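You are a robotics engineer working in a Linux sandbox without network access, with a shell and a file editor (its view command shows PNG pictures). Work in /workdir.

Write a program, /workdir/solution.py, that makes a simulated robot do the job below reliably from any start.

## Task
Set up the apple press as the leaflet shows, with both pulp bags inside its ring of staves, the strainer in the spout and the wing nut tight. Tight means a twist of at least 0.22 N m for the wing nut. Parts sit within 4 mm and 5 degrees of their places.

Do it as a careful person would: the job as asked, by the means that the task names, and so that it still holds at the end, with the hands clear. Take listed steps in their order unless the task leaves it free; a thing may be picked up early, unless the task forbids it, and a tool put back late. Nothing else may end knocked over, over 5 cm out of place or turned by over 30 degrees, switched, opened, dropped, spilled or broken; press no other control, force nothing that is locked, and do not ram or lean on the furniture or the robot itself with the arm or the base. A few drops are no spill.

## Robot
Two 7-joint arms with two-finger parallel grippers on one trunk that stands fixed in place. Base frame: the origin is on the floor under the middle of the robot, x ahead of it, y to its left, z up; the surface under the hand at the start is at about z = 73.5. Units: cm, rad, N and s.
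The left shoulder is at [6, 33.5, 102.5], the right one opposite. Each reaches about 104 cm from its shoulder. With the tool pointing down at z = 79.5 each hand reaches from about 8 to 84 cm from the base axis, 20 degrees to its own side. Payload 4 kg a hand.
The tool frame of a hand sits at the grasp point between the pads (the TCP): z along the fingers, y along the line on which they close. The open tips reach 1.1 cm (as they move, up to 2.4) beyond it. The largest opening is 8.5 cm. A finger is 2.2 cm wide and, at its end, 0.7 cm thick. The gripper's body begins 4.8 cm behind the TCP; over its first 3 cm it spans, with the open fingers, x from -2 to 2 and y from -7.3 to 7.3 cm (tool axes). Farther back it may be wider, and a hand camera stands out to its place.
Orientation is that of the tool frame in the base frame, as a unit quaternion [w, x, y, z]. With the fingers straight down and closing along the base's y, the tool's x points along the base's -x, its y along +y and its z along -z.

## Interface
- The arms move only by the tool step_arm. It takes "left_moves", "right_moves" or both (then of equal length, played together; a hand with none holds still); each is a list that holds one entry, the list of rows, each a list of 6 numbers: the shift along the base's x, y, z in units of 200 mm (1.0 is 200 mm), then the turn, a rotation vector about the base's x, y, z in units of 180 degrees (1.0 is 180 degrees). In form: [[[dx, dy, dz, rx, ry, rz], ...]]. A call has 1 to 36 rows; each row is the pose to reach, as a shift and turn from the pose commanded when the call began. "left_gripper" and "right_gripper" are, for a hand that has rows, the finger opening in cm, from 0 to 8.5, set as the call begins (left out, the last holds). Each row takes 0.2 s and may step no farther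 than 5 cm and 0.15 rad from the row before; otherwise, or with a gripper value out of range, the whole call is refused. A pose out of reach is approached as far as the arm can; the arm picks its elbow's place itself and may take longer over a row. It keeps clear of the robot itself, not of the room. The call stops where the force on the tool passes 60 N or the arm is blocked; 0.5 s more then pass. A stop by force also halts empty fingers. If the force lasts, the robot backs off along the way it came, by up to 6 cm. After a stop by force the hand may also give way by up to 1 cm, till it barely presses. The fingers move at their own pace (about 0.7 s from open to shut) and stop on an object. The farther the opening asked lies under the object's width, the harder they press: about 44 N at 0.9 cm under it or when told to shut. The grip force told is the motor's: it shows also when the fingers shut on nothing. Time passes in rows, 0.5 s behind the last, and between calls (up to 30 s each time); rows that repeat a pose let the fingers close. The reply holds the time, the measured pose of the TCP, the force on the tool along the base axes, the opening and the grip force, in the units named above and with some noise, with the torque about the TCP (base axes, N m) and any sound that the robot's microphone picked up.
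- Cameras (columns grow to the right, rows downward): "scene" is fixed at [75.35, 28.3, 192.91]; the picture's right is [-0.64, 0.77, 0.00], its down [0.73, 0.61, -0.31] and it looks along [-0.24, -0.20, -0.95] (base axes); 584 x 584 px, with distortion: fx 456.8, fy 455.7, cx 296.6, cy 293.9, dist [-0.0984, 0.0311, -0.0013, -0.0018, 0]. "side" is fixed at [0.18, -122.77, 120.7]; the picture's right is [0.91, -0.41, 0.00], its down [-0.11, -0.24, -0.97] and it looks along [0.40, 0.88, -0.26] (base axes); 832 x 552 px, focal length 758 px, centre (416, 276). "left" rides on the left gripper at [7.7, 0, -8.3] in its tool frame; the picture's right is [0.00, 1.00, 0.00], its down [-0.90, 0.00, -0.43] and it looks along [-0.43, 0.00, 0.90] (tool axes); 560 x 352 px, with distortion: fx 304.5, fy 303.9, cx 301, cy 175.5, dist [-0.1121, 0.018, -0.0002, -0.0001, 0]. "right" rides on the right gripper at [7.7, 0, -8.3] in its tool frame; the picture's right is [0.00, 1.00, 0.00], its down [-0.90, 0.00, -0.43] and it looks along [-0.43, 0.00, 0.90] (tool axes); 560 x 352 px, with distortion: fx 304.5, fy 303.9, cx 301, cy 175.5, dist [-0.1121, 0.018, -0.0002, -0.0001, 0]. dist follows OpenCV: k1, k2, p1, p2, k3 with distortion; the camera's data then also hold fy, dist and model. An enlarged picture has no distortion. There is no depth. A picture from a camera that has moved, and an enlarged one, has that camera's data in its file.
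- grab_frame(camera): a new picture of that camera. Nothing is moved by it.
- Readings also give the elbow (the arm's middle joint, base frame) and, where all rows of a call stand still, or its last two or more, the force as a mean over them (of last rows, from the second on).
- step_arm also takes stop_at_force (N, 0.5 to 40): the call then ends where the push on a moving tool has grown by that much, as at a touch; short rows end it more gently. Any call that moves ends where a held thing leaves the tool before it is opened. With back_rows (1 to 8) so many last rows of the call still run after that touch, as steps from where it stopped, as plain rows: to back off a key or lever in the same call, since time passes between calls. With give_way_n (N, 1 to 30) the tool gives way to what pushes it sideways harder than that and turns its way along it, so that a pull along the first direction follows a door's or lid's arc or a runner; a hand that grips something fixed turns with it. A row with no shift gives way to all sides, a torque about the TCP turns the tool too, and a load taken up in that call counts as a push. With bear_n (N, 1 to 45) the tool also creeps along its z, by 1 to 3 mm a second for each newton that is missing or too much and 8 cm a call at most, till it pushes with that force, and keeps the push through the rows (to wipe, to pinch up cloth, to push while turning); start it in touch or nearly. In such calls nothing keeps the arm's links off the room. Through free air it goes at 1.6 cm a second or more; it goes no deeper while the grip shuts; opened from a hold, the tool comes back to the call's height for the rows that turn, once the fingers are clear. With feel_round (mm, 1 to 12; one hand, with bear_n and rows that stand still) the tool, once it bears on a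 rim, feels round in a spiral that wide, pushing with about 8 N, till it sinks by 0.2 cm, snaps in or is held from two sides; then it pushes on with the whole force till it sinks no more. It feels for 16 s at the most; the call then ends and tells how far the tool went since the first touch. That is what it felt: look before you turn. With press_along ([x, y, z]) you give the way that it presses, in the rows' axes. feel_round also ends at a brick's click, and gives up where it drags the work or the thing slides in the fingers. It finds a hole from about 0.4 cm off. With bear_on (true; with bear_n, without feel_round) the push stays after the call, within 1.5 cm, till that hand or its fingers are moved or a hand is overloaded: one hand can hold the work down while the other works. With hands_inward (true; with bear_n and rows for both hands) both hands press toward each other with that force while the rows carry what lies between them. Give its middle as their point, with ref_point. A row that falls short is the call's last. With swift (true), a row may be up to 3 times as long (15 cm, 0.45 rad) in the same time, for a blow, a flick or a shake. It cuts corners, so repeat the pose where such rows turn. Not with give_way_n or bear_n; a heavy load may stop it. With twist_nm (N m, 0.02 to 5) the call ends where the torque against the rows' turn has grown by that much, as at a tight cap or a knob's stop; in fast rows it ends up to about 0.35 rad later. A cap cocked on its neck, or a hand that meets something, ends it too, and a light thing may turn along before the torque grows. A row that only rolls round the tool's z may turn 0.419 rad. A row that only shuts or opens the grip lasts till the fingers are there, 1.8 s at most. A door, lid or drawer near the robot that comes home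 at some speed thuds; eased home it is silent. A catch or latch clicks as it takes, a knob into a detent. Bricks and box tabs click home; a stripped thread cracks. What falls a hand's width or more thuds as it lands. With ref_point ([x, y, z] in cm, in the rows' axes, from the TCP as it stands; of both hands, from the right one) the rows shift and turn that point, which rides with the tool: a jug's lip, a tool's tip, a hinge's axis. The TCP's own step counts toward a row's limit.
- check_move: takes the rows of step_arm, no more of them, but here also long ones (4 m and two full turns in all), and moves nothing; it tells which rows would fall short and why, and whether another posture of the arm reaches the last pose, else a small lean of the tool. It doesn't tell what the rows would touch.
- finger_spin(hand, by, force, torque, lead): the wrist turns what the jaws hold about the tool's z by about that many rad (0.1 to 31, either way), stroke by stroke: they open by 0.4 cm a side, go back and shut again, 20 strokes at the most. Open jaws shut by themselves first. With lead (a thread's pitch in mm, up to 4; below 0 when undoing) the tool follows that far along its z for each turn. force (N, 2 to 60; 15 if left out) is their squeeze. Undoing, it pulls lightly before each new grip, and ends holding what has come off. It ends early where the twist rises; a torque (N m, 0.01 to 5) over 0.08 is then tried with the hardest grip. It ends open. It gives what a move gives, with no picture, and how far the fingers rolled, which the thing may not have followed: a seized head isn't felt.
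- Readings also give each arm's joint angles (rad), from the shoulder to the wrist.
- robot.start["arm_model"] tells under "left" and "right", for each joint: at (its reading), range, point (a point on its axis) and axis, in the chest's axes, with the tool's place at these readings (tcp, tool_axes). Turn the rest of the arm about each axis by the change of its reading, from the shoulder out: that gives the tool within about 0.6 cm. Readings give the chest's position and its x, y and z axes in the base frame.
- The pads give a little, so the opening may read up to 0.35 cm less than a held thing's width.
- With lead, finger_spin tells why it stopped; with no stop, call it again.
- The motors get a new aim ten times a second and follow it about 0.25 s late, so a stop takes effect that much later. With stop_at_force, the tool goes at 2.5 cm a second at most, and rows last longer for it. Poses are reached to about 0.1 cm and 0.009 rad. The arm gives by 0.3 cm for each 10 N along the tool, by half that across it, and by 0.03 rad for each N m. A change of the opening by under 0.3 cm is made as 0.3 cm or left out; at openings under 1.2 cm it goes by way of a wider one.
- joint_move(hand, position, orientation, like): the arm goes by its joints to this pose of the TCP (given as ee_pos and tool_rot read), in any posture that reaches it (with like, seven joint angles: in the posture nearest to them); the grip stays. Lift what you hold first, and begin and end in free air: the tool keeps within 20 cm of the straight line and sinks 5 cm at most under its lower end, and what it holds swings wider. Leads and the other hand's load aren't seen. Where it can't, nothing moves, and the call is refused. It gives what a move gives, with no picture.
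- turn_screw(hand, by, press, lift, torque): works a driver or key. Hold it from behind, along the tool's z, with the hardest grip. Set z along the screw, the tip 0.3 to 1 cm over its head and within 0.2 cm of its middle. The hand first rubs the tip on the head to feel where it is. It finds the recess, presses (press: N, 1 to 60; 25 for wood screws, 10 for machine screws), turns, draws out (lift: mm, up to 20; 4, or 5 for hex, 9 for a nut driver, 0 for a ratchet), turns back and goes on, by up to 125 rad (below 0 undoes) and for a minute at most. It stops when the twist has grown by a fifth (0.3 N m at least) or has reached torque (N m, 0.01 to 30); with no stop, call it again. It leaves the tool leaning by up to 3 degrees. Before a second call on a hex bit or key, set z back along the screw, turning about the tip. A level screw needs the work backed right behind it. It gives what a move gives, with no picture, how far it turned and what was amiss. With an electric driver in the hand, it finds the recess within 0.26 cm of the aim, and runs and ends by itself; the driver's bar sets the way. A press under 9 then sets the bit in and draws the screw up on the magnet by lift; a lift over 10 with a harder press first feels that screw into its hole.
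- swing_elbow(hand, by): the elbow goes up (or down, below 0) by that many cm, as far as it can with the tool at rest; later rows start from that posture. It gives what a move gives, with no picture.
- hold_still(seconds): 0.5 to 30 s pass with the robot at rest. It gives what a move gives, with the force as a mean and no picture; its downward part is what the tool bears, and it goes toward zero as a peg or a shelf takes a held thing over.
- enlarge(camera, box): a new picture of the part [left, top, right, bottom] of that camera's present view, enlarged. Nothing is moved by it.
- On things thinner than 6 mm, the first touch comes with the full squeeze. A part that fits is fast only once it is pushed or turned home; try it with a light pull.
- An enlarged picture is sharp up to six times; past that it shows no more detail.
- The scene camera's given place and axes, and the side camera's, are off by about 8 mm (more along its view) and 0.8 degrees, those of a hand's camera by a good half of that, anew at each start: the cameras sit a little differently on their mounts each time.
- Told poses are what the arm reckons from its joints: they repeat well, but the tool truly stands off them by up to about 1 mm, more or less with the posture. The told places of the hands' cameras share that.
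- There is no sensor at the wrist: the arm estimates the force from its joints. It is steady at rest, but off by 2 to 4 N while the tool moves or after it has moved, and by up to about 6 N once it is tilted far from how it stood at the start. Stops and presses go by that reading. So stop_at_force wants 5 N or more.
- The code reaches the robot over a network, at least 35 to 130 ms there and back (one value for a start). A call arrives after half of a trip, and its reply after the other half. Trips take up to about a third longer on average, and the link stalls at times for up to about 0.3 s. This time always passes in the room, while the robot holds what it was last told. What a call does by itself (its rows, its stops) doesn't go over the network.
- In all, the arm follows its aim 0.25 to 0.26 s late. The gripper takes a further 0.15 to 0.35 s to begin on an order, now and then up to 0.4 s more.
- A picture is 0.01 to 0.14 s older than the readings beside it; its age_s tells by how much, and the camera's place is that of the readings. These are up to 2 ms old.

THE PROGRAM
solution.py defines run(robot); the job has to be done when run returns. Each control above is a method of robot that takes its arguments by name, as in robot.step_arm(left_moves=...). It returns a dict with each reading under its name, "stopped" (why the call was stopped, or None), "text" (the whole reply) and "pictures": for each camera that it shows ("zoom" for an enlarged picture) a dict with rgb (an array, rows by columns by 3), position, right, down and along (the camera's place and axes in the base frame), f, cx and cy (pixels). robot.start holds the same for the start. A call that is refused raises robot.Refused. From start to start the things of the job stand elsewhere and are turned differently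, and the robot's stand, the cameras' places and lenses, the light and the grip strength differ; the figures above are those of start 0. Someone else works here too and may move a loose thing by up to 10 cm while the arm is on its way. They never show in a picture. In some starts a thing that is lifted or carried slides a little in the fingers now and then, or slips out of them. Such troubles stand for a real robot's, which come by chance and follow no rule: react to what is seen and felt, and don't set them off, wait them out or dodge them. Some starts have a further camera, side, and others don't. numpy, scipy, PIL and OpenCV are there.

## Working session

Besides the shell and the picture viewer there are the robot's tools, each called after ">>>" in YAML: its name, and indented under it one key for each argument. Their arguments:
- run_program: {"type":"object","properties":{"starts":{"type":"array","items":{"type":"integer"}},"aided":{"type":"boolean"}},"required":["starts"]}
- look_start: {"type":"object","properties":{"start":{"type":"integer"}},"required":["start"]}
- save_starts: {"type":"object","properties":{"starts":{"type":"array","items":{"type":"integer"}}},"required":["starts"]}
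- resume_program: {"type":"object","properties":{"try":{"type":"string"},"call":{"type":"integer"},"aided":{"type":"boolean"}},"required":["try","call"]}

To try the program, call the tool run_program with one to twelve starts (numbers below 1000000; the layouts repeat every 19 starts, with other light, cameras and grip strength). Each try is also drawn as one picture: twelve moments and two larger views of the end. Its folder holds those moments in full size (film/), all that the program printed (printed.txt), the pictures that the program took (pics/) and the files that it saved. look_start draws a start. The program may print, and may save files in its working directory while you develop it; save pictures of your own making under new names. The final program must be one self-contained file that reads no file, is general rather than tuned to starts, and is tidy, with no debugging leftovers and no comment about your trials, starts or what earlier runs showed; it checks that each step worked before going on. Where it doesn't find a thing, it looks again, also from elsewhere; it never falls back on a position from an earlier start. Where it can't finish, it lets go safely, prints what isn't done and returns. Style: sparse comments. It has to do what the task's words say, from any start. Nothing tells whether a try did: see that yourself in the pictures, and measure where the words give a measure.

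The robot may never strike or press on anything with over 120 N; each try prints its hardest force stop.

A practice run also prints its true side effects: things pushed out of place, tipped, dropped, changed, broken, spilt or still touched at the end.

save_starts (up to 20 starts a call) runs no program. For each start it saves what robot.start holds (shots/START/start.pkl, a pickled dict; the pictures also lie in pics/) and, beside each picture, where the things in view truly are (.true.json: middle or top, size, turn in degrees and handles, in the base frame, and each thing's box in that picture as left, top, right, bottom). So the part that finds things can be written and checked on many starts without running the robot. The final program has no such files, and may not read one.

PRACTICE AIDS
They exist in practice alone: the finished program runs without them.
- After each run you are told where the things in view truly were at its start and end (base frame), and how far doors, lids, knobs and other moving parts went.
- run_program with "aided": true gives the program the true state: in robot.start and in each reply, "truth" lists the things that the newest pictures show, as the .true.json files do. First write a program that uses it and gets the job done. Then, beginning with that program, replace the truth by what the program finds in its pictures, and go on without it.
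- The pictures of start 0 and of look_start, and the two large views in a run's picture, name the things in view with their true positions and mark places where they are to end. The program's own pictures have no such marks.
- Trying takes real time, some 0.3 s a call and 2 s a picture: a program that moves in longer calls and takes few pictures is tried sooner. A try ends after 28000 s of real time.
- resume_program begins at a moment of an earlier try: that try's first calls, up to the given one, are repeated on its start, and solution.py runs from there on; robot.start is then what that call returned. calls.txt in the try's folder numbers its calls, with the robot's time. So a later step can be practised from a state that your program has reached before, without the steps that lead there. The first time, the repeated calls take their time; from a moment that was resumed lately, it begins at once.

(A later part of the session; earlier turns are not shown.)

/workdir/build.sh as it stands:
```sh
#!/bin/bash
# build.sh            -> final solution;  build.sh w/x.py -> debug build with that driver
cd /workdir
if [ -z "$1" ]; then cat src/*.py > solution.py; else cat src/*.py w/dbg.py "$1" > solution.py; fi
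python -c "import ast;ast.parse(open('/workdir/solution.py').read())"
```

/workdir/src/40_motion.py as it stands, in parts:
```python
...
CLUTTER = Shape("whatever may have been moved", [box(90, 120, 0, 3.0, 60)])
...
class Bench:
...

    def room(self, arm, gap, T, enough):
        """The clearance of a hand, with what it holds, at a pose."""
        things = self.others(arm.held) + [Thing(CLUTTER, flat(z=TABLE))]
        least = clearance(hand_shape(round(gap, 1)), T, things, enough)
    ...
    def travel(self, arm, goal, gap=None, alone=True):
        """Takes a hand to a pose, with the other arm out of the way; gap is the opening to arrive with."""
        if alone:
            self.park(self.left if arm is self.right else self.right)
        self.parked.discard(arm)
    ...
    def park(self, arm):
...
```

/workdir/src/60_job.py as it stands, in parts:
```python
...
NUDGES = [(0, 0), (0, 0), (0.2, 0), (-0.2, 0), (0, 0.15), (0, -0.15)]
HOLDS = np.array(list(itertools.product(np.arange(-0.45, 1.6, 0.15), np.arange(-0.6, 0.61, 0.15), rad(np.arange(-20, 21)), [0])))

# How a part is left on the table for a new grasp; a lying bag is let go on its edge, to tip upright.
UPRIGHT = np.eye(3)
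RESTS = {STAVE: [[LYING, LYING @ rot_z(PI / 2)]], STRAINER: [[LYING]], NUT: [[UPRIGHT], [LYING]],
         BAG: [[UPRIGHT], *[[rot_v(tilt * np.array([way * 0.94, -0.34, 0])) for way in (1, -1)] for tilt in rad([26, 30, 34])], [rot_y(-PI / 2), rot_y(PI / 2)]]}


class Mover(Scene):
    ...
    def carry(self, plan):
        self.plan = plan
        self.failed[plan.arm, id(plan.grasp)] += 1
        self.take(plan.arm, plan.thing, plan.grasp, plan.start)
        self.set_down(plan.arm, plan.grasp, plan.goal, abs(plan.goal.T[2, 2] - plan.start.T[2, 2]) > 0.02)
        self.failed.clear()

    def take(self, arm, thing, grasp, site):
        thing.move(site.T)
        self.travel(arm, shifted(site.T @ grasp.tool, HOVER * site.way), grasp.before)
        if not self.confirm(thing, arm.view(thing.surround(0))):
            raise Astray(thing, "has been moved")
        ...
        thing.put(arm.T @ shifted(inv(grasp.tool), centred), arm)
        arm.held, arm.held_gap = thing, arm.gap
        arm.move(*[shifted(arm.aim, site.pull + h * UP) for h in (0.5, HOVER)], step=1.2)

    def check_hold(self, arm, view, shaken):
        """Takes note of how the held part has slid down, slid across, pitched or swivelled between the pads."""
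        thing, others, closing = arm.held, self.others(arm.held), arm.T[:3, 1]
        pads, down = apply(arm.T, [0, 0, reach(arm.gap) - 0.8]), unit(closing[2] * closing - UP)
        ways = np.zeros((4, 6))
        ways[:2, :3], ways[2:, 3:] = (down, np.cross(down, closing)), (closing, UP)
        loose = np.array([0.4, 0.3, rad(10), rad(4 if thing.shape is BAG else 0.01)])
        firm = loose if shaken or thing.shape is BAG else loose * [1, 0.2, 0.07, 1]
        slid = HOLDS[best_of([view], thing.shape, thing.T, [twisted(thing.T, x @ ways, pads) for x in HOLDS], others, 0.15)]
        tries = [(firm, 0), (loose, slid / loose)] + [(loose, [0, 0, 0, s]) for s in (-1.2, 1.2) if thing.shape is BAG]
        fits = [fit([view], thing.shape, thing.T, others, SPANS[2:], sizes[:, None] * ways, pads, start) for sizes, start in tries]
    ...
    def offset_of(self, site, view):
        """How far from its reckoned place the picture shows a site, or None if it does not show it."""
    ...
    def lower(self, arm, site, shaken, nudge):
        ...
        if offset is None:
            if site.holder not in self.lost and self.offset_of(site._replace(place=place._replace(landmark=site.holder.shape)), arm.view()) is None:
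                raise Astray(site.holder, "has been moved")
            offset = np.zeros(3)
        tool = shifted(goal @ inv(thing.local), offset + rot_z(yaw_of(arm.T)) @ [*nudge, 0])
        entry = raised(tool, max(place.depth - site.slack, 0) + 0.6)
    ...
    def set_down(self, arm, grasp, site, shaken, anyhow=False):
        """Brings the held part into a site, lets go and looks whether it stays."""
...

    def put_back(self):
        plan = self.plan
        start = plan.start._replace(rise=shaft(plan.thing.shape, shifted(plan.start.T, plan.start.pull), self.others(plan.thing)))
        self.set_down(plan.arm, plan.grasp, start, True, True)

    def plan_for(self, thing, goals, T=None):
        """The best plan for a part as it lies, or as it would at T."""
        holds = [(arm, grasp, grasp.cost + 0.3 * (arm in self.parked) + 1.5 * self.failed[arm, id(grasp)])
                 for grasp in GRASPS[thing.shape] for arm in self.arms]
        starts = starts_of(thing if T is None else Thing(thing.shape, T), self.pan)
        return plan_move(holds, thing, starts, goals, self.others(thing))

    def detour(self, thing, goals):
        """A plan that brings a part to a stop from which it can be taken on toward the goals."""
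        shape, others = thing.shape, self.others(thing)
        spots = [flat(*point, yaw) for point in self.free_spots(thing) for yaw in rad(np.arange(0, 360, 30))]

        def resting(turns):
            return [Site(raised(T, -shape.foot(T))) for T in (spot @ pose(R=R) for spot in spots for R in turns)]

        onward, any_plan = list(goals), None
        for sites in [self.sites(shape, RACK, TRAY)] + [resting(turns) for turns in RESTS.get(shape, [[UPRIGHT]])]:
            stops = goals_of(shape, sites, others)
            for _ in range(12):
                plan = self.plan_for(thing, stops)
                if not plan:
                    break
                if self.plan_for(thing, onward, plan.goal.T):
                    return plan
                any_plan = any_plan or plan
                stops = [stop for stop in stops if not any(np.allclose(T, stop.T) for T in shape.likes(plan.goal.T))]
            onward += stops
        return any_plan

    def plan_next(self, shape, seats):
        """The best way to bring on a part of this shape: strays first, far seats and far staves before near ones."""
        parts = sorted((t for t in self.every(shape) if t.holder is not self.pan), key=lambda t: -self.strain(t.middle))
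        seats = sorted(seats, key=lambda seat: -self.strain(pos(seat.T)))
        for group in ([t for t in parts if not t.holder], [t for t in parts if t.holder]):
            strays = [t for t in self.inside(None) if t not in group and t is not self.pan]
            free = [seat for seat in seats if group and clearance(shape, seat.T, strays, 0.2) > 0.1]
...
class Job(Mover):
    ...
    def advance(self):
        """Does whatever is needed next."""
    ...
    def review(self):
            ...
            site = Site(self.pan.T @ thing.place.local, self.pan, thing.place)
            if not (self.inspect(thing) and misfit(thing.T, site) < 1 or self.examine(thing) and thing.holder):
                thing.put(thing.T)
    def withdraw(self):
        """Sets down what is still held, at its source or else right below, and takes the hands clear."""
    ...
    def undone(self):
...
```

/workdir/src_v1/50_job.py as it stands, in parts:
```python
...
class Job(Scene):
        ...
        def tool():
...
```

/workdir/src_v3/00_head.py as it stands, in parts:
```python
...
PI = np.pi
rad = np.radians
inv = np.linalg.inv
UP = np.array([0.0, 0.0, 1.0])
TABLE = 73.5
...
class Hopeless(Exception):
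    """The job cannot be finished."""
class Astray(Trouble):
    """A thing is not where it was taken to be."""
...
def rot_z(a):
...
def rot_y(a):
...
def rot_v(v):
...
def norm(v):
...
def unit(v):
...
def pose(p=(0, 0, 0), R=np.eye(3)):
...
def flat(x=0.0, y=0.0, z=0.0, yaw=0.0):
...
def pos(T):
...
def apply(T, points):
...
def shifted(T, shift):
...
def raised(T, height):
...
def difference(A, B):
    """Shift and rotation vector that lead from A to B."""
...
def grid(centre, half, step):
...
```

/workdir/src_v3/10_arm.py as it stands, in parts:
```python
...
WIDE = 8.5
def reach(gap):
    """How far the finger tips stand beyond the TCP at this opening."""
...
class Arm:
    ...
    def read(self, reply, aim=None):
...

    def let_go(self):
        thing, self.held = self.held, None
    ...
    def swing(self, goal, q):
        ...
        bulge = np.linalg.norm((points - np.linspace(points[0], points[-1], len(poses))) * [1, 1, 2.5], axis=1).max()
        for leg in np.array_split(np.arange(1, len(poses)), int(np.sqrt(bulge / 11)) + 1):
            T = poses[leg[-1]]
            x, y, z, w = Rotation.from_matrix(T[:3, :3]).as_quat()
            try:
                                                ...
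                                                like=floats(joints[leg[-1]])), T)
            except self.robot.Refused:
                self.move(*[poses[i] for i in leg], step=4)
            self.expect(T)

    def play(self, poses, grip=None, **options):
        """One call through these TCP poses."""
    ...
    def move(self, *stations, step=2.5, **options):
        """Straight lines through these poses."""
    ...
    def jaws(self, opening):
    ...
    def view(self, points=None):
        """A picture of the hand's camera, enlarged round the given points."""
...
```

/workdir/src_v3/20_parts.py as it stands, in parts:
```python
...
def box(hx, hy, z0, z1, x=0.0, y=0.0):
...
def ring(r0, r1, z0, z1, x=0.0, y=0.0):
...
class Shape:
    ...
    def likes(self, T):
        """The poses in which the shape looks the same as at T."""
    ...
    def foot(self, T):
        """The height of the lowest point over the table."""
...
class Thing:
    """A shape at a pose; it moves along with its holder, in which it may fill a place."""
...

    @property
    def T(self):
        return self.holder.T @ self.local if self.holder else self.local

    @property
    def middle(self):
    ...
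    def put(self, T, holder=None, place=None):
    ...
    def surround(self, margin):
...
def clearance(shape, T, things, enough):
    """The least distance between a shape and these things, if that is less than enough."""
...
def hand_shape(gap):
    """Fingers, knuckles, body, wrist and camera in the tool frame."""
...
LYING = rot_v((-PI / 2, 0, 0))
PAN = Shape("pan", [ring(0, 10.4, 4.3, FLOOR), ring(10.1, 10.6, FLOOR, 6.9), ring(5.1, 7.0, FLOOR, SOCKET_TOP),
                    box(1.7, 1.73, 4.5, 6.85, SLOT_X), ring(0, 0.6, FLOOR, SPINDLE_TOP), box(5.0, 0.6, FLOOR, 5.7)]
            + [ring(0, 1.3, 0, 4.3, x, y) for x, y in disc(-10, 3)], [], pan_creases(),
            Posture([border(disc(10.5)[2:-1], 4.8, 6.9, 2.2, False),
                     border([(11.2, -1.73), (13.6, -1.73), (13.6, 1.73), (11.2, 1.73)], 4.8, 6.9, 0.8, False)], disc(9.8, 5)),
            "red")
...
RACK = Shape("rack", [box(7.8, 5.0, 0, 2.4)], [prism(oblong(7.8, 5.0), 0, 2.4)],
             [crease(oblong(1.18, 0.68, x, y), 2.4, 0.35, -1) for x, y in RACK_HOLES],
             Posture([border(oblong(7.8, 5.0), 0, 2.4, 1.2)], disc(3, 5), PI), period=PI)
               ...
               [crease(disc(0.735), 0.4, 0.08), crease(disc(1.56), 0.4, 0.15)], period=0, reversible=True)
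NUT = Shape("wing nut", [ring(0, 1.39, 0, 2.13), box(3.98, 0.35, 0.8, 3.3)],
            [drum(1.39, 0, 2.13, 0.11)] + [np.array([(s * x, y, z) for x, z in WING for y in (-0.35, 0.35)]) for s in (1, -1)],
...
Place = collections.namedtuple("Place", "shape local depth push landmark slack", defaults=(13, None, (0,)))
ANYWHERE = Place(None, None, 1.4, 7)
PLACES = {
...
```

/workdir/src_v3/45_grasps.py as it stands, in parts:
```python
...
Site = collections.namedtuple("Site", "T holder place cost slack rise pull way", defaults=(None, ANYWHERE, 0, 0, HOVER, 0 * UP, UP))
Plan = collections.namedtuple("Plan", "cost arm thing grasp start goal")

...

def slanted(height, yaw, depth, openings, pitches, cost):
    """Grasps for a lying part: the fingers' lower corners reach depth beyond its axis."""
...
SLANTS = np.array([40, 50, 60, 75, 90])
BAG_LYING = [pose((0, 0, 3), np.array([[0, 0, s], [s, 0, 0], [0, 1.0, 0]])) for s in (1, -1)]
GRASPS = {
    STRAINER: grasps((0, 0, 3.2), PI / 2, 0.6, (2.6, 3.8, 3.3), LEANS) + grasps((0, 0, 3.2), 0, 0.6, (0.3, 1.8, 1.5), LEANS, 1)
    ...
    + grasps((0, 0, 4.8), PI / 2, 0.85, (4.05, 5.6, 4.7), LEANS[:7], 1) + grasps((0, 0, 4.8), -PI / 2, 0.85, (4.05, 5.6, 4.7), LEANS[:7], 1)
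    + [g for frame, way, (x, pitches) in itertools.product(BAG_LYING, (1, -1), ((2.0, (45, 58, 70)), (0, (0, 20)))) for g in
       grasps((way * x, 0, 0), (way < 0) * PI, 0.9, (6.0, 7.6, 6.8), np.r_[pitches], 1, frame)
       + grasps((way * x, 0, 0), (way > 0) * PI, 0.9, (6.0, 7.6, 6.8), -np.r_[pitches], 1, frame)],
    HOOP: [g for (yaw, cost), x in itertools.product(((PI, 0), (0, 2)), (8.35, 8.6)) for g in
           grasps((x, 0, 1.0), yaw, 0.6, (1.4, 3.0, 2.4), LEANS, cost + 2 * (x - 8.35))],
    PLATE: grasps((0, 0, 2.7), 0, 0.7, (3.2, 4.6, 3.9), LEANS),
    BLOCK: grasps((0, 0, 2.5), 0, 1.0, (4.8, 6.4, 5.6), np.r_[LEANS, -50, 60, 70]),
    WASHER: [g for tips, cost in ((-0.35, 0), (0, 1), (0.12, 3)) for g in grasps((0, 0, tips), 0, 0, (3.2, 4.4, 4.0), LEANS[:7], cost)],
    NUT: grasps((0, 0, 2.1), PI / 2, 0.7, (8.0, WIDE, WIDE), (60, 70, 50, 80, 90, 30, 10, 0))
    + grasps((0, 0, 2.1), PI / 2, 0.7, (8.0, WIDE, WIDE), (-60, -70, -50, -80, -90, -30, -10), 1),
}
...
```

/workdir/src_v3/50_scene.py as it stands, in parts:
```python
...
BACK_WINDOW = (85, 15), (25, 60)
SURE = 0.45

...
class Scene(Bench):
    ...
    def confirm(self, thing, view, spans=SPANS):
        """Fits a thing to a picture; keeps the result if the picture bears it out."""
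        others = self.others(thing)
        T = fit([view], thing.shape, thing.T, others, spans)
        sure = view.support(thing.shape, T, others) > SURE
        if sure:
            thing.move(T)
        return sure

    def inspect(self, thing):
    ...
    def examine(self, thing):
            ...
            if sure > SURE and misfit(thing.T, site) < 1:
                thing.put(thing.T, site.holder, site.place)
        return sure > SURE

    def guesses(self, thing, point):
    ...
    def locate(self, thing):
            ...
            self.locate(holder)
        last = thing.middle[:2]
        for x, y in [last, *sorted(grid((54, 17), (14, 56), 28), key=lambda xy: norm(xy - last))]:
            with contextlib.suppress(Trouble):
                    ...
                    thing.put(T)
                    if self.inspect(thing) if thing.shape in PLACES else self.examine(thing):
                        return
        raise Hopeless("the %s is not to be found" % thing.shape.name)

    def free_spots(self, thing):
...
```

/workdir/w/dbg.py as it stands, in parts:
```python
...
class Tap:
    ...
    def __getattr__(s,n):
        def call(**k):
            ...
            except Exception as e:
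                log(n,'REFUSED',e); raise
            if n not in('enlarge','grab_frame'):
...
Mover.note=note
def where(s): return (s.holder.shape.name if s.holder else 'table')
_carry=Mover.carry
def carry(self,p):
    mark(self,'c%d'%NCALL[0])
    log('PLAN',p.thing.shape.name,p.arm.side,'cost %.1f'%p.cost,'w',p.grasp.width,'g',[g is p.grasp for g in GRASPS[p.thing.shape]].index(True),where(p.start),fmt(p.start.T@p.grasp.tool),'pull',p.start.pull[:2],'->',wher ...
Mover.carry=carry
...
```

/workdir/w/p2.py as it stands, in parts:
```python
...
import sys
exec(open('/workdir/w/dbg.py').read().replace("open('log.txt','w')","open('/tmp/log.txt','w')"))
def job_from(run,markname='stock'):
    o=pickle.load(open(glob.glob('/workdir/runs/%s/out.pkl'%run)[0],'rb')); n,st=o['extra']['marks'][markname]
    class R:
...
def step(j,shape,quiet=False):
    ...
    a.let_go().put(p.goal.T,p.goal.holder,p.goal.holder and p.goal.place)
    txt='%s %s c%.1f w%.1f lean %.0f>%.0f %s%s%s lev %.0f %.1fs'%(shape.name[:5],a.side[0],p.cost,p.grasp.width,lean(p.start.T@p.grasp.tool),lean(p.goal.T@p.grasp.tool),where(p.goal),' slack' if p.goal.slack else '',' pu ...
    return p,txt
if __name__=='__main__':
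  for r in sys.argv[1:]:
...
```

```bash
cd /workdir; python - <<'E'
import sys; sys.path.insert(0,'w')
from ed import sub
# arm
sub(10,"""        for leg in np.array_split(np.arange(1, len(poses)), int(np.sqrt(bulge / 11)) + 1):
            T = poses[leg[-1]]
""","""        legs = np.array_split(np.arange(1, len(poses)), int(np.sqrt(bulge / 11)) + 1)
        while legs:
            leg = legs.pop(0)
            T = poses[leg[-1]]
""")
sub(10,"""            except self.robot.Refused:
                self.move(""","""            except self.robot.Refused:
                if len(leg) > 4:
                    legs[:0] = np.array_split(leg, 2)
                    continue
                self.move(""")
sub(10,"""    def let_go(self):""","""    @property
    def body(self):
        return Thing(hand_shape(round(self.gap, 1)), self.T)

    def let_go(self):""")
sub(40,"""    def room(self, arm, gap, T, enough):""","""    def partner(self, arm):
        return self.left if arm is self.right else self.right

    def room(self, arm, gap, T, enough):""")
sub(40,"[Thing(CLUTTER, flat(z=TABLE))]","[Thing(CLUTTER, flat(z=TABLE)), self.partner(arm).body]")
sub(40,"self.park(self.left if arm is self.right else self.right)","self.park(self.partner(arm))")
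# nut
sub(20,"[ring(0, 1.39, 0, 2.13), box(3.98, 0.35, 0.8, 3.3)],","[ring(0, 1.39, 0, 2.13), box(3.98, 0.35, 0.8, 2.13), *[box(1.15, 0.35, 2, 3.3, x) for x in (-2.83, 2.83)]],")
sub(20,"ANYWHERE = Place(None, None, 1.4, 7)","ANYWHERE, ALOFT = Place(None, None, 1.4, 7), Place(None, None, 0)")
sub(45,'Plan = collections.namedtuple("Plan", "cost arm thing grasp start goal")','Plan = collections.namedtuple("Plan", "cost arm thing grasp start goal onward", defaults=(None,))')
sub(45,"""BAG_LYING = [pose((0, 0, 3), np.array([[0, 0, s], [s, 0, 0], [0, 1.0, 0]])) for s in (1, -1)]
""","""ALL_ROUND = np.arange(-180, 180, 22.5)
""")
sub(45,"""    + [g for frame, way, (x, pitches) in itertools.product(BAG_LYING, (1, -1), ((2.0, (45, 58, 70)), (0, (0, 20)))) for g in
       grasps((way * x, 0, 0), (way < 0) * PI, 0.9, (6.0, 7.6, 6.8), np.r_[pitches], 1, frame)
       + grasps((way * x, 0, 0), (way > 0) * PI, 0.9, (6.0, 7.6, 6.8), -np.r_[pitches], 1, frame)],
""","""    + [g for y, cost in ((2.2, 1), (-2.2, 1), (0, 1.5)) for g in by_faces((-0.3, y, 3), 0.9, (6.0, 7.4, 6.8), cost)],
""")
sub(45,"""def slanted(""","""def by_faces(point, pad, openings, cost, pitches=np.arange(-180, 180, 22.5)):
    \"\"\"Grasps that close along a part's z, from all round.\"\"\"
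    return [g for way in (1, -1) for g in grasps((0, 0, 0), 0, pad, openings, way * np.r_[pitches], cost, pose(point, rot_v((way * PI / 2, 0, 0))))]


def slanted(""")
sub(45,"""    PLATE: grasps((0, 0, 2.7), 0, 0.7, (3.2, 4.6, 3.9), LEANS),
    BLOCK: grasps((0, 0, 2.5), 0, 1.0, (4.8, 6.4, 5.6), np.r_[LEANS, -50, 60, 70]),""",
"""    PLATE: grasps((0, 0, 2.7), 0, 0.7, (3.2, 4.6, 3.9), LEANS) + by_faces((0, 3.9, 0.7), 0.9, (1.4, 2.8, 2.4), 2),
    BLOCK: grasps((0, 0, 2.5), 0, 1.0, (4.8, 6.4, 5.6), np.r_[LEANS, -50, 60, 70]) + by_faces((0, 0, 1.8), 0.6, (3.6, 5.0, 4.4), 1, [0]),""")
sub(45,"""(60, 70, 50, 80, 90, 30, 10, 0))
    + grasps((0, 0, 2.1), PI / 2, 0.7, (8.0, WIDE, WIDE), (-60, -70, -50, -80, -90, -30, -10), 1),""",
"""(60, 70, 50, 30, 10, 0))
    + grasps((0, 0, 2.1), PI / 2, 0.7, (8.0, WIDE, WIDE), (80, 90, 110, 135, -10, -30, -50, -60, -70, -90, -110, -135), 1.5)
    + grasps((0, 0, 1.3), 0, 0.7, (2.78, 4.2, 3.5), LEANS, 1) + grasps((2.9, 0, 2.1), 0, 0.7, (0.7, 2.2, 1.8), ALL_ROUND, 2)
    + by_faces((0, 0, 1.07), 0.7, (2.13, 3.4, 2.9), 1, (0, 12, -12)),""")
# scene
sub(50,"""        others = self.others(thing)
        T = fit([view], thing.shape, thing.T, others, spans)
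        sure = view.support(thing.shape, T, others) > SURE
        if sure:
            thing.move(T)
        return sure
""","""        others = self.others(thing) + [arm.body for arm in self.arms if arm.held is thing]
        T = fit([view], thing.shape, thing.T, others, spans)
        support = view.support(thing.shape, T, others)
        if support < 0.8 and thing.shape not in PLACES:
            tilted = fit([view], thing.shape, T, others, spans, FREE * [1, 1, 0.1, 0.3, 0.3, 1])
            support, T = max((support, T), (view.support(thing.shape, tilted, others) - 0.15, tilted), key=lambda f: f[0])
        if support > SURE:
            thing.move(T)
        return support > SURE
""")
sub(50,"""        \"\"\"Close pictures from several sides, to tell how a part lies and whether it sits in a place.\"\"\"""",
"""        \"\"\"Close pictures from several sides tell how a part lies and whether it sits in a place; returns the evidence.\"\"\"""")
sub(50,"""                thing.put(thing.T, site.holder, site.place)
        return sure > SURE
""","""                thing.put(thing.T, site.holder, site.place)
        return sure
""")
sub(50,"""        last = thing.middle[:2]
""","""        last, best = thing.middle[:2], (SURE, None)
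""")
sub(50,"""                    if self.inspect(thing) if thing.shape in PLACES else self.examine(thing):
                        return
        raise Hopeless("the %s is not to be found" % thing.shape.name)
""","""                    sure = self.inspect(thing) if thing.shape in PLACES else self.examine(thing)
                    if sure > CERTAIN:
                        return
                    best = max(best, (sure, (thing.T, thing.holder, thing.place)), key=lambda b: b[0])
        if not best[1]:
            raise Hopeless("the %s is not to be found" % thing.shape.name)
        thing.put(*best[1])
""")
sub(50,"SURE = 0.45","SURE, CERTAIN = 0.45, 0.62")
sub(60,"self.examine(thing) and thing.holder","self.examine(thing) > SURE and thing.holder")
# job
sub(60,"""# How a part is left on the table for a new grasp; a lying bag is let go on its edge, to tip upright.
UPRIGHT = np.eye(3)
RESTS = {STAVE: [[LYING, LYING @ rot_z(PI / 2)]], STRAINER: [[LYING]], NUT: [[UPRIGHT], [LYING]],
         BAG: [[UPRIGHT], *[[rot_v(tilt * np.array([way * 0.94, -0.34, 0])) for way in (1, -1)] for tilt in rad([26, 30, 34])], [rot_y(-PI / 2), rot_y(PI / 2)]]}
""","""# How a part may be left on the table for a new grasp, if it cannot be stood up.
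UPRIGHT = np.eye(3)
RESTS = {STAVE: [LYING, LYING @ rot_z(PI / 2)], STRAINER: [LYING], NUT: [LYING], BAG: [rot_y(-PI / 2), rot_y(PI / 2)]}
""")
sub(60,"""        self.set_down(plan.arm, plan.grasp, plan.goal, abs(plan.goal.T[2, 2] - plan.start.T[2, 2]) > 0.02)
        self.failed.clear()

    def take(self, arm, thing, grasp, site):
        thing.move(site.T)
        self.travel(arm, shifted(site.T @ grasp.tool, HOVER * site.way), grasp.before)
""","""        if plan.onward:
            self.travel(plan.arm, plan.goal.T @ inv(plan.thing.local))
            self.check_hold(plan.arm, plan.arm.view(plan.thing.surround(0)), True)
            self.carry(plan.onward)
        else:
            self.set_down(plan.arm, plan.grasp, plan.goal, abs(plan.goal.T[2, 2] - plan.start.T[2, 2]) > 0.02)
            self.failed.clear()

    def take(self, plan):
        \"\"\"Grips a part where it lies, or in the other hand, and lifts it clear.\"\"\"
        arm, thing, grasp, site = plan[1:5]
        giver = self.partner(arm) if site.place is ALOFT else None
        thing.move(min(thing.shape.likes(thing.T), key=lambda T: norm(difference(T, site.T)[1])))
        self.travel(arm, shifted(thing.T @ grasp.tool, HOVER * site.way), grasp.before, not giver)
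""")
sub(60,"""        self.plan = plan
        self.failed[plan.arm, id(plan.grasp)] += 1
        self.take(plan.arm, plan.thing, plan.grasp, plan.start)
""","""        self.failed[plan.arm, id(plan.grasp)] += 1
        self.take(plan)
""")
sub(60,"""        arm.held, arm.held_gap = thing, arm.gap
        arm.move(""","""        arm.held, arm.held_gap = thing, arm.gap
        given, self.plan = self.plan, plan
        if giver:
            giver.held = None
            giver.jaws(given.grasp.after)
            giver.move(shifted(giver.aim, 12 * given.goal.way))
        arm.move(""")
sub(60,"""        pads, down = apply(arm.T, [0, 0, reach(arm.gap) - 0.8]), unit(closing[2] * closing - UP)
        ways = np.zeros((4, 6))
        ways[:2, :3], ways[2:, 3:] = (down, np.cross(down, closing)), (closing, UP)
        loose = np.array([0.4, 0.3, rad(10), rad(4 if thing.shape is BAG else 0.01)])
        firm = loose if shaken or thing.shape is BAG else loose * [1, 0.2, 0.07, 1]
""","""        pads, down = apply(arm.T, [0, 0, reach(arm.gap) - 0.8]), unit(closing[2] * closing - UP + 0.05 * arm.T[:3, 2])
        across, ways = np.cross(down, closing), np.zeros((5, 6))
        ways[:2, :3], ways[2:, 3:] = (down, across), (closing, down, across)
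        loose = np.r_[0.4, 0.3, rad([10, *SWIVEL.get(thing.shape, (0, 0))]) + 1e-4]
        firm = loose if shaken or thing.shape is BAG else loose * [1, 0.2, 0.07, 0.5, 0.5]
""")
sub(60,"[(loose, [0, 0, 0, s]) for s","[(loose, [0, 0, 0, s, 0]) for s")
sub(60,"rad(np.arange(-20, 21)), [0])))","rad(np.arange(-20, 21)), [0], [0])))\nSWIVEL = {BAG: (4, 0), NUT: (3, 3)}")
sub(60,"""            if site.holder not in self.lost and self.offset_of(site._replace(place=place._replace(landmark=site.holder.shape)), arm.view()) is None:
                raise Astray(site.holder, "has been moved")
            offset = np.zeros(3)
""","""            offset, view, holder, others = np.zeros(3), arm.view(), site.holder, self.others(site.holder)
            if holder not in self.lost and len(view.edges(holder.shape, holder.T, others)) > 150 and not self.confirm(holder, view):
                raise Astray(holder, "has been moved")
""")
s=open('src/60_job.py').read()
a=s.index("    def put_back(self):"); b=s.index("    def plan_next(")
s=s[:a]+'''    def put_back(self):
        """Sets the held part down where it came from, or on a free spot if it came from the other hand."""
        arm, thing, grasp, site = self.plan[1:5]
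        if site.place is ALOFT:
            site = best_site(arm, grasp, grasp.after, self.rests(thing, [UPRIGHT]), self.others(thing), np.inf)[1]
        if not site:
            raise Hopeless("there is no room to set the %s down" % thing.shape.name)
        self.set_down(arm, grasp, site._replace(rise=shaft(thing.shape, shifted(site.T, site.pull), self.others(thing))), True, True)

    def holds(self, shape, arms):
        return [(arm, grasp, grasp.cost + 0.3 * (arm in self.parked) + 1.5 * self.failed[arm, id(grasp)])
                for grasp in GRASPS[shape] for arm in arms]

    def plan_for(self, thing, goals, T=None):
        """The best plan for a part as it lies, or as it would at T."""
        starts = starts_of(thing if T is None else Thing(thing.shape, T), self.pan)
        return plan_move(self.holds(thing.shape, self.arms), thing, starts, goals, self.others(thing))

    def rests(self, thing, turns):
        """Sites on free spots of the table for a part turned in one of these ways."""
        poses = [flat(*spot, yaw) @ pose(R=R) for spot in self.free_spots(thing) for yaw in HEADINGS for R in turns]
        return goals_of(thing.shape, [Site(raised(T, -thing.shape.foot(T))) for T in poses], self.others(thing))

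    def relay(self, thing, goals):
        """The best plan by which one hand holds a part upright in the air and the other takes it on to a goal."""
        shape, others, starts, plans = thing.shape, self.others(thing), starts_of(thing, self.pan), []
        spots = [(flat(x, y, TABLE + z), abs(y) / 30 + z / 15) for x, y in grid((44, 0), 12, 12) for z in (14, 26)]
        stops = goals_of(shape, [Site(T @ flat(yaw=yaw), place=ALOFT, cost=cost + 2 * (norm(pos(T - self.pan.T)[:2]) < 16))
                                 for T, cost in spots if clearance(shape, T, others, 6) >= 6 for yaw in HEADINGS], others)
        for arm, grasp, cost in self.holds(shape, self.arms):
            from_own_side = [stop for stop in stops if stop.T[1, :3] @ grasp.tool[:3, 2] * arm.sign < -0.6]
            plan = plan_move([(arm, grasp, cost)], thing, starts, from_own_side, others)
            if plan:
                hand = Thing(hand_shape(grasp.after + 1), plan.goal.T @ grasp.tool)
                aloft = [Site(T, place=ALOFT) for T in shape.likes(plan.goal.T)]
                onward = plan_move(self.holds(shape, [self.partner(arm)]), thing, aloft, goals, others + [hand])
                plans += [plan._replace(cost=plan.cost + onward.cost, onward=onward)] if onward else []
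        return min(plans, key=lambda plan: plan.cost, default=None)

    def stopover(self, thing, stops, goals):
        """The best plan that brings a part to a stop from which it can be taken on to a goal."""
        for _ in range(12):
            plan = self.plan_for(thing, stops)
            if not plan or self.plan_for(thing, goals, plan.goal.T):
                return plan
            stops = [stop for stop in stops if not any(np.allclose(T, stop.T) for T in thing.shape.likes(plan.goal.T))]
        return None

    def detour(self, thing, goals):
        """A plan that brings a part nearer to its goals: stood up elsewhere, handed over, or laid where there is room."""
        shape = thing.shape
        standing = goals_of(shape, self.sites(shape, RACK, TRAY), self.others(thing))
        if shape not in (STAVE, STRAINER):
            standing += self.rests(thing, [UPRIGHT])
        lying = self.rests(thing, RESTS.get(shape, []))
        return (self.stopover(thing, standing, goals) or self.relay(thing, goals) or self.relay(thing, standing)
                or self.stopover(thing, lying, goals + standing) or self.plan_for(thing, standing) or self.plan_for(thing, lying))

'''+s[b:]
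s=s.replace("SWIVEL = {","HEADINGS = rad(np.arange(0, 360, 30))\nSWIVEL = {")
open('src/60_job.py','w').write(s)
E
cd w; cat > p5.py <<'E'
from p2 import *
P=builtins.print
def show(j,shape):
    t=time.time()
    try: p=j.plan_next(shape,j.sites(shape,PAN))
    except Hopeless: P('NO WAY %.1fs'%(time.time()-t)); return
    q=p
    while q:
        P(shape.name,q.arm.side,'c%.1f'%q.cost,'w',q.grasp.width,'lean %.0f>%.0f'%(lean(q.start.T@q.grasp.tool),lean(q.goal.T@q.grasp.tool)),where(q.goal),fmt(q.goal.T),end=' | '); q=q.onward
    P('%.1fs'%(time.time()-t)); return p
if __name__=='__main__':
  for m in ('c152','c172','c215'):
    j=job_from('023_start64',m); show(j,BAG)
  for r,m,sh in (('023_start66','l458',NUT),('023_start68','l462',NUT),('023_start64','l279',BAG)):
    j=job_from(r,m); o=pickle.load(open('/workdir/runs/%s/out.pkl'%r,'rb')); f=[f for f in o['fits'] if f.get('free')][-4:]; f=max(f,key=lambda f:f['share'])
    nut=j.lost.pop(); nut.put(f['T']); show(j,sh)
E
python p5.py
```

```text
pulp bag right c7.3 w 6.0 lean 19>90 table (32.00 0.00 87.50 y120.0 t0.0) | pulp bag left c1.9 w 3.9 lean 20>20 pan (68.45 -0.22 78.50 y-95.1 t0.0) | 7.8s
pulp bag right c7.0 w 6.0 lean 0>90 table (32.00 0.00 87.50 y120.0 t0.0) | pulp bag left c2.2 w 3.9 lean 20>20 pan (68.45 -0.22 78.50 y-95.1 t0.0) | 35.7s
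pulp bag left c7.1 w 6.0 lean 0>90 table (32.00 0.00 87.50 y-120.0 t0.0) | pulp bag right c2.2 w 3.9 lean 20>20 pan (68.45 -0.22 78.50 y-95.1 t0.0) | 27.5s
wing nut left c5.4 w 2.13 lean 2>90 table (44.00 0.00 87.50 y-30.0 t0.0) | wing nut right c0.2 w 8.0 lean 10>10 pan (62.03 -0.26 92.88 y67.7 t0.0) | 2.6s
wing nut right c5.4 w 2.13 lean 3>90 table (44.00 0.00 87.50 y30.0 t0.0) | wing nut left c0.0 w 8.0 lean 0>0 pan (62.00 8.66 92.88 y2.0 t0.0) | 0.8s
pulp bag right c11.1 w 6.0 lean 68>90 table (32.00 0.00 87.50 y180.0 t0.0) | pulp bag left c2.2 w 3.9 lean 20>20 pan (68.45 -0.22 78.50 y-95.1 t0.0) | 3.9s
```

```bash
cd /workdir; python - <<'E'
import sys; sys.path.insert(0,'w')
from ed import sub
sub(60,"""            plan = plan_move([(arm, grasp, cost)], thing, starts, from_own_side, others)
            if plan:
                hand = Thing(hand_shape(grasp.after + 1), plan.goal.T @ grasp.tool)
                aloft = [Site(T, place=ALOFT) for T in shape.likes(plan.goal.T)]
                onward = plan_move(self.holds(shape, [self.partner(arm)]), thing, aloft, goals, others + [hand])
                plans += [plan._replace(cost=plan.cost + onward.cost, onward=onward)] if onward else []
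        return min(plans, key=lambda plan: plan.cost, default=None)
""","""            plans.append(plan_move([(arm, grasp, cost)], thing, starts, from_own_side, others))
        best = None
        for plan in sorted(filter(None, plans), key=lambda plan: plan.cost):
            if not best or plan.cost + 2 < best.cost:
                hand = Thing(hand_shape(plan.grasp.after + 1), plan.goal.T @ plan.grasp.tool)
                aloft = [Site(T, place=ALOFT) for T in shape.likes(plan.goal.T)]
                onward = plan_move(self.holds(shape, [self.partner(plan.arm)]), thing, aloft, goals, others + [hand])
                if onward and (not best or plan.cost + onward.cost < best.cost):
                    best = plan._replace(cost=plan.cost + onward.cost, onward=onward)
        return best
""")
E
sed -i "s/        except Exception as e:\n                log(n,'REFUSED'/XX/" w/dbg.py
python - <<'E'
s=open('/workdir/w/dbg.py').read()
s=s.replace("log(n,'REFUSED',e); raise","log(n,'REFUSED',e); NCALL[0]-=1; raise")
s=s.replace("def where(s): return (s.holder.shape.name if s.holder else 'table')","def where(s): return (getattr(getattr(s.holder,'shape',0),'name','hand') if s.holder else 'air' if s.place is ALOFT else 'table')")
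s=s.replace("""    mark(self,'c%d'%NCALL[0])
""","""    if p.start.place is not ALOFT: mark(self,'c%d'%NCALL[0])
""")
open('/workdir/w/dbg.py','w').write(s)
E
cat > w/e13.py <<'E'
_take=Mover.take
def take(j,p):
    _take(j,p)
    if p.start.place is ALOFT: side(j.robot,'after%d'%NCALL[0],p.thing.middle,22,'scene')
Mover.take=take
_jaws=Arm.jaws
def jaws(a,o):
    _jaws(a,o); j=JOB[0]
    if j.partner(a).held: side(j.robot,'both%d'%NCALL[0],j.partner(a).held.middle,22,'scene'); side(j.robot,'sboth%d'%NCALL[0],j.partner(a).held.middle,18)
Arm.jaws=jaws
def upto(j,n):
    for _ in range(6):
        if len(j.inside(j.pan))>=n and not j.lost: break
        try: j.advance()
        except j.troubles as e:
            print('Trouble:',e)
            if isinstance(e,Astray) and e.thing not in j.lost: j.lost.append(e.thing)
    j.withdraw(); print(j.undone())
def run(robot): guarded(lambda: upto(restore(robot,BLOB),3))
E
python w/blob.py 023_start64 c172 > w/b.py; cat w/b.py w/e13.py > w/drv.py; ./build.sh w/drv.py
```

```text
call 172
```

>>> resume_program:
  try: "023_start64"
  call: 172

```text
start 64: the program ran to its end; ended at 494 s after 21 calls; force stops 0; side effects: bp pulp2 is still touched; picture: runs/024_start64/film.png
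truly, at the start (base frame, cm): apple press pan middle [67.5, 2.8, 83.4], turned -95.0 degrees; beech stave middle [67.7, 33.7, 79.6], turned -21.0 degrees; beech stave middle [72.7, 31.8, 79.6], turned -21.0 degrees; beech stave middle [77.7, 29.8, 79.6], turned -21.0 degrees; beech stave middle [65.8, 28.9, 79.6], turned -21.0 degrees; beech stave middle [70.8, 26.9, 79.6], turned -21.0 degrees; beech stave middle [75.8, 24.9, 79.6], turned -21.0 degrees; beech stave middle [64.2, -15.3, 79.6], turned -2.0 degrees; beech stave middle [69.6, -15.5, 79.6], turned -2.0 degrees; beech stave middle [75.0, -15.7, 79.6], turned -2.0 degrees; beech stave middle [64.0, -20.5, 79.6], turned -2.0 degrees; beech stave middle [69.4, -20.7, 79.6], turned -2.0 degrees; beech stave middle [74.8, -20.9, 79.6], turned -2.0 degrees; apple pulp bag middle [51.0, 37.1, 76.5], turned 95.0 degrees; apple pulp bag middle [56.8, 50.6, 76.5], turned -44.0 degrees; spout strainer middle [49.9, 21.2, 75.8], turned -96.0 degrees
truly, at the end (base frame, cm): apple press pan middle [67.5, 2.8, 83.4], turned -95.0 degrees; beech stave middle [67.7, 33.7, 79.6], turned -21.0 degrees; beech stave middle [72.7, 31.8, 79.6], turned -21.0 degrees; beech stave middle [77.7, 29.8, 79.6], turned -21.0 degrees; beech stave middle [65.8, 28.9, 79.6], turned -21.0 degrees; beech stave middle [70.8, 26.9, 79.6], turned -21.0 degrees; beech stave middle [75.8, 24.9, 79.6], turned -21.0 degrees; beech stave middle [64.2, -15.3, 79.6], turned -2.0 degrees; beech stave middle [69.6, -15.5, 79.6], turned -2.0 degrees; beech stave middle [75.0, -15.7, 79.6], turned -2.0 degrees; beech stave middle [64.0, -20.5, 79.6], turned -2.0 degrees; beech stave middle [69.4, -20.7, 79.6], turned -2.0 degrees; beech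 stave middle [74.8, -20.9, 79.6], turned -2.0 degrees; apple pulp bag middle [69.1, 5.5, 81.5], turned 83.0 degrees; apple pulp bag middle [32.0, 0.0, 90.5], turned 120.0 degrees; spout strainer middle [56.7, 3.8, 80.4], turned 85.0 degrees
[193] FAILED IndexError('list index out of range')
```

```bash
cd /workdir; cut -c1-210 runs/024_start64/log.txt | tail -42; ls runs/024_start64
```

```text
  File "solution.py", line 1874, in guarded
    try: f(*a)
         ~^^^^
  File "solution.py", line 1900, in <lambda>
    def run(robot): guarded(lambda: upto(restore(robot,BLOB),3))
                                    ~~~~^^^^^^^^^^^^^^^^^^^^^^^
  File "solution.py", line 1895, in upto
    try: j.advance()
         ~~~~~~~~~^^
  File "solution.py", line 1706, in advance
    self.carry(self.plan_next(shape, self.sites(shape, PAN))) if shape else self.tighten()
    ~~~~~~~~~~^^^^^^^^^^^^^^^^^^^^^^^^^^^^^^^^^^^^^^^^^^^^^^^
  File "solution.py", line 1851, in carry
    log('PLAN',p.thing.shape.name,p.arm.side,'cost %.1f'%p.cost,'w',p.grasp.width,'g',[g is p.grasp for g in GRASPS[p.thing.shape]].index(True),where(p.start),fmt(p.start.T@p.grasp.tool),'pull',p.start.pull[:2]
                                                                                                                                                                                                                  
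  File "solution.py", line 1423, in carry
    self.carry(plan.onward)
    ~~~~~~~~~~^^^^^^^^^^^^^
  File "solution.py", line 1851, in carry
    log('PLAN',p.thing.shape.name,p.arm.side,'cost %.1f'%p.cost,'w',p.grasp.width,'g',[g is p.grasp for g in GRASPS[p.thing.shape]].index(True),where(p.start),fmt(p.start.T@p.grasp.tool),'pull',p.start.pull[:2]
                                                                                                                                                                                                                  
  File "solution.py", line 1419, in carry
    self.take(plan)
    ~~~~~~~~~^^^^^^
  File "solution.py", line 1884, in take
    _take(j,p)
    ~~~~~^^^^^
  File "solution.py", line 1434, in take
    if not self.confirm(thing, arm.view(thing.surround(0))):
           ~~~~~~~~~~~~^^^^^^^^^^^^^^^^^^^^^^^^^^^^^^^^^^^^
  File "solution.py", line 1318, in confirm
    T = fit([view], thing.shape, thing.T, others, spans)
  File "solution.py", line 1792, in fit
    FITS.append(dict(pics=[v.id for v in views],shape=nameof(shape),T0=T,T=T1,share=sup,things=[(nameof(t.shape),t.T) for t in things],uv=[v.project(v.edges(shape,T1,things)[:,:3]) for v in views]))
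                                                                                                 ~~~~~~^^^^^^^^^
  File "solution.py", line 1786, in nameof
    def nameof(sh): return [n for n,v in globals().items() if v is sh][0]
                           ~~~~~~~~~~~~~~~~~~~~~~~~~~~~~~~~~~~~~~~~~~~^^^
IndexError: list index out of range

[193] PRINT FAILED IndexError('list index out of range')
[193] cpu 8.652120251
calls.txt
film
film.png
log.txt
out.pkl
pics
printed.txt
side_both186.png
side_sboth188.png
solution.py
```

```bash
cd /workdir; sed -i "s/^def nameof(sh): return \[n for n,v in globals().items() if v is sh\]\[0\]/def nameof(sh): return ([n for n,v in globals().items() if v is sh]+['SPINDLE'])[0]/" w/dbg.py; ./build.sh w/drv.py
```

```text
(no output)
```

>>> resume_program:
  try: "023_start64"
  call: 172

```text
start 64: the program ran to its end; ended at 592 s after 63 calls; force stops 0; side effects: none; picture: runs/025_start64/film.png
truly, at the start (base frame, cm): apple press pan middle [67.5, 2.8, 83.4], turned -95.0 degrees; beech stave middle [67.7, 33.7, 79.6], turned -21.0 degrees; beech stave middle [72.7, 31.8, 79.6], turned -21.0 degrees; beech stave middle [77.7, 29.8, 79.6], turned -21.0 degrees; beech stave middle [65.8, 28.9, 79.6], turned -21.0 degrees; beech stave middle [70.8, 26.9, 79.6], turned -21.0 degrees; beech stave middle [75.8, 24.9, 79.6], turned -21.0 degrees; beech stave middle [64.2, -15.3, 79.6], turned -2.0 degrees; beech stave middle [69.6, -15.5, 79.6], turned -2.0 degrees; beech stave middle [75.0, -15.7, 79.6], turned -2.0 degrees; beech stave middle [64.0, -20.5, 79.6], turned -2.0 degrees; beech stave middle [69.4, -20.7, 79.6], turned -2.0 degrees; beech stave middle [74.8, -20.9, 79.6], turned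 -2.0 degrees; apple pulp bag middle [51.0, 37.1, 76.5], turned 95.0 degrees; apple pulp bag middle [56.8, 50.6, 76.5], turned -44.0 degrees; spout strainer middle [49.9, 21.2, 75.8], turned -96.0 degrees
truly, at the end (base frame, cm): apple press pan middle [67.5, 2.8, 83.4], turned -95.0 degrees; beech stave middle [67.7, 33.7, 79.6], turned -21.0 degrees; beech stave middle [72.7, 31.8, 79.6], turned -21.0 degrees; beech stave middle [77.7, 29.8, 79.6], turned -21.0 degrees; beech stave middle [65.8, 28.9, 79.6], turned -21.0 degrees; beech stave middle [70.8, 26.9, 79.6], turned -21.0 degrees; beech stave middle [75.8, 24.9, 79.6], turned -21.0 degrees; beech stave middle [64.2, -15.3, 79.6], turned -2.0 degrees; beech stave middle [69.6, -15.5, 79.6], turned -2.0 degrees; beech stave middle [75.0, -15.7, 79.6], turned -2.0 degrees; beech stave middle [64.0, -20.5, 79.6], turned -2.0 degrees; beech stave middle [69.4, -20.7, 79.6], turned -2.0 degrees; beech stave middle [74.8, -20.9, 79.6], turned -2.0 degrees; apple pulp bag middle [69.1, 5.5, 81.5], turned 83.0 degrees; apple pulp bag middle [68.4, -0.1, 81.5], turned -94.0 degrees; spout strainer middle [56.7, 3.8, 80.4], turned 85.0 degrees
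[235] ['12 x stave not in place', '1 x hoop not in place', '1 x plate not in place', '1 x block not in place', '1 x
```

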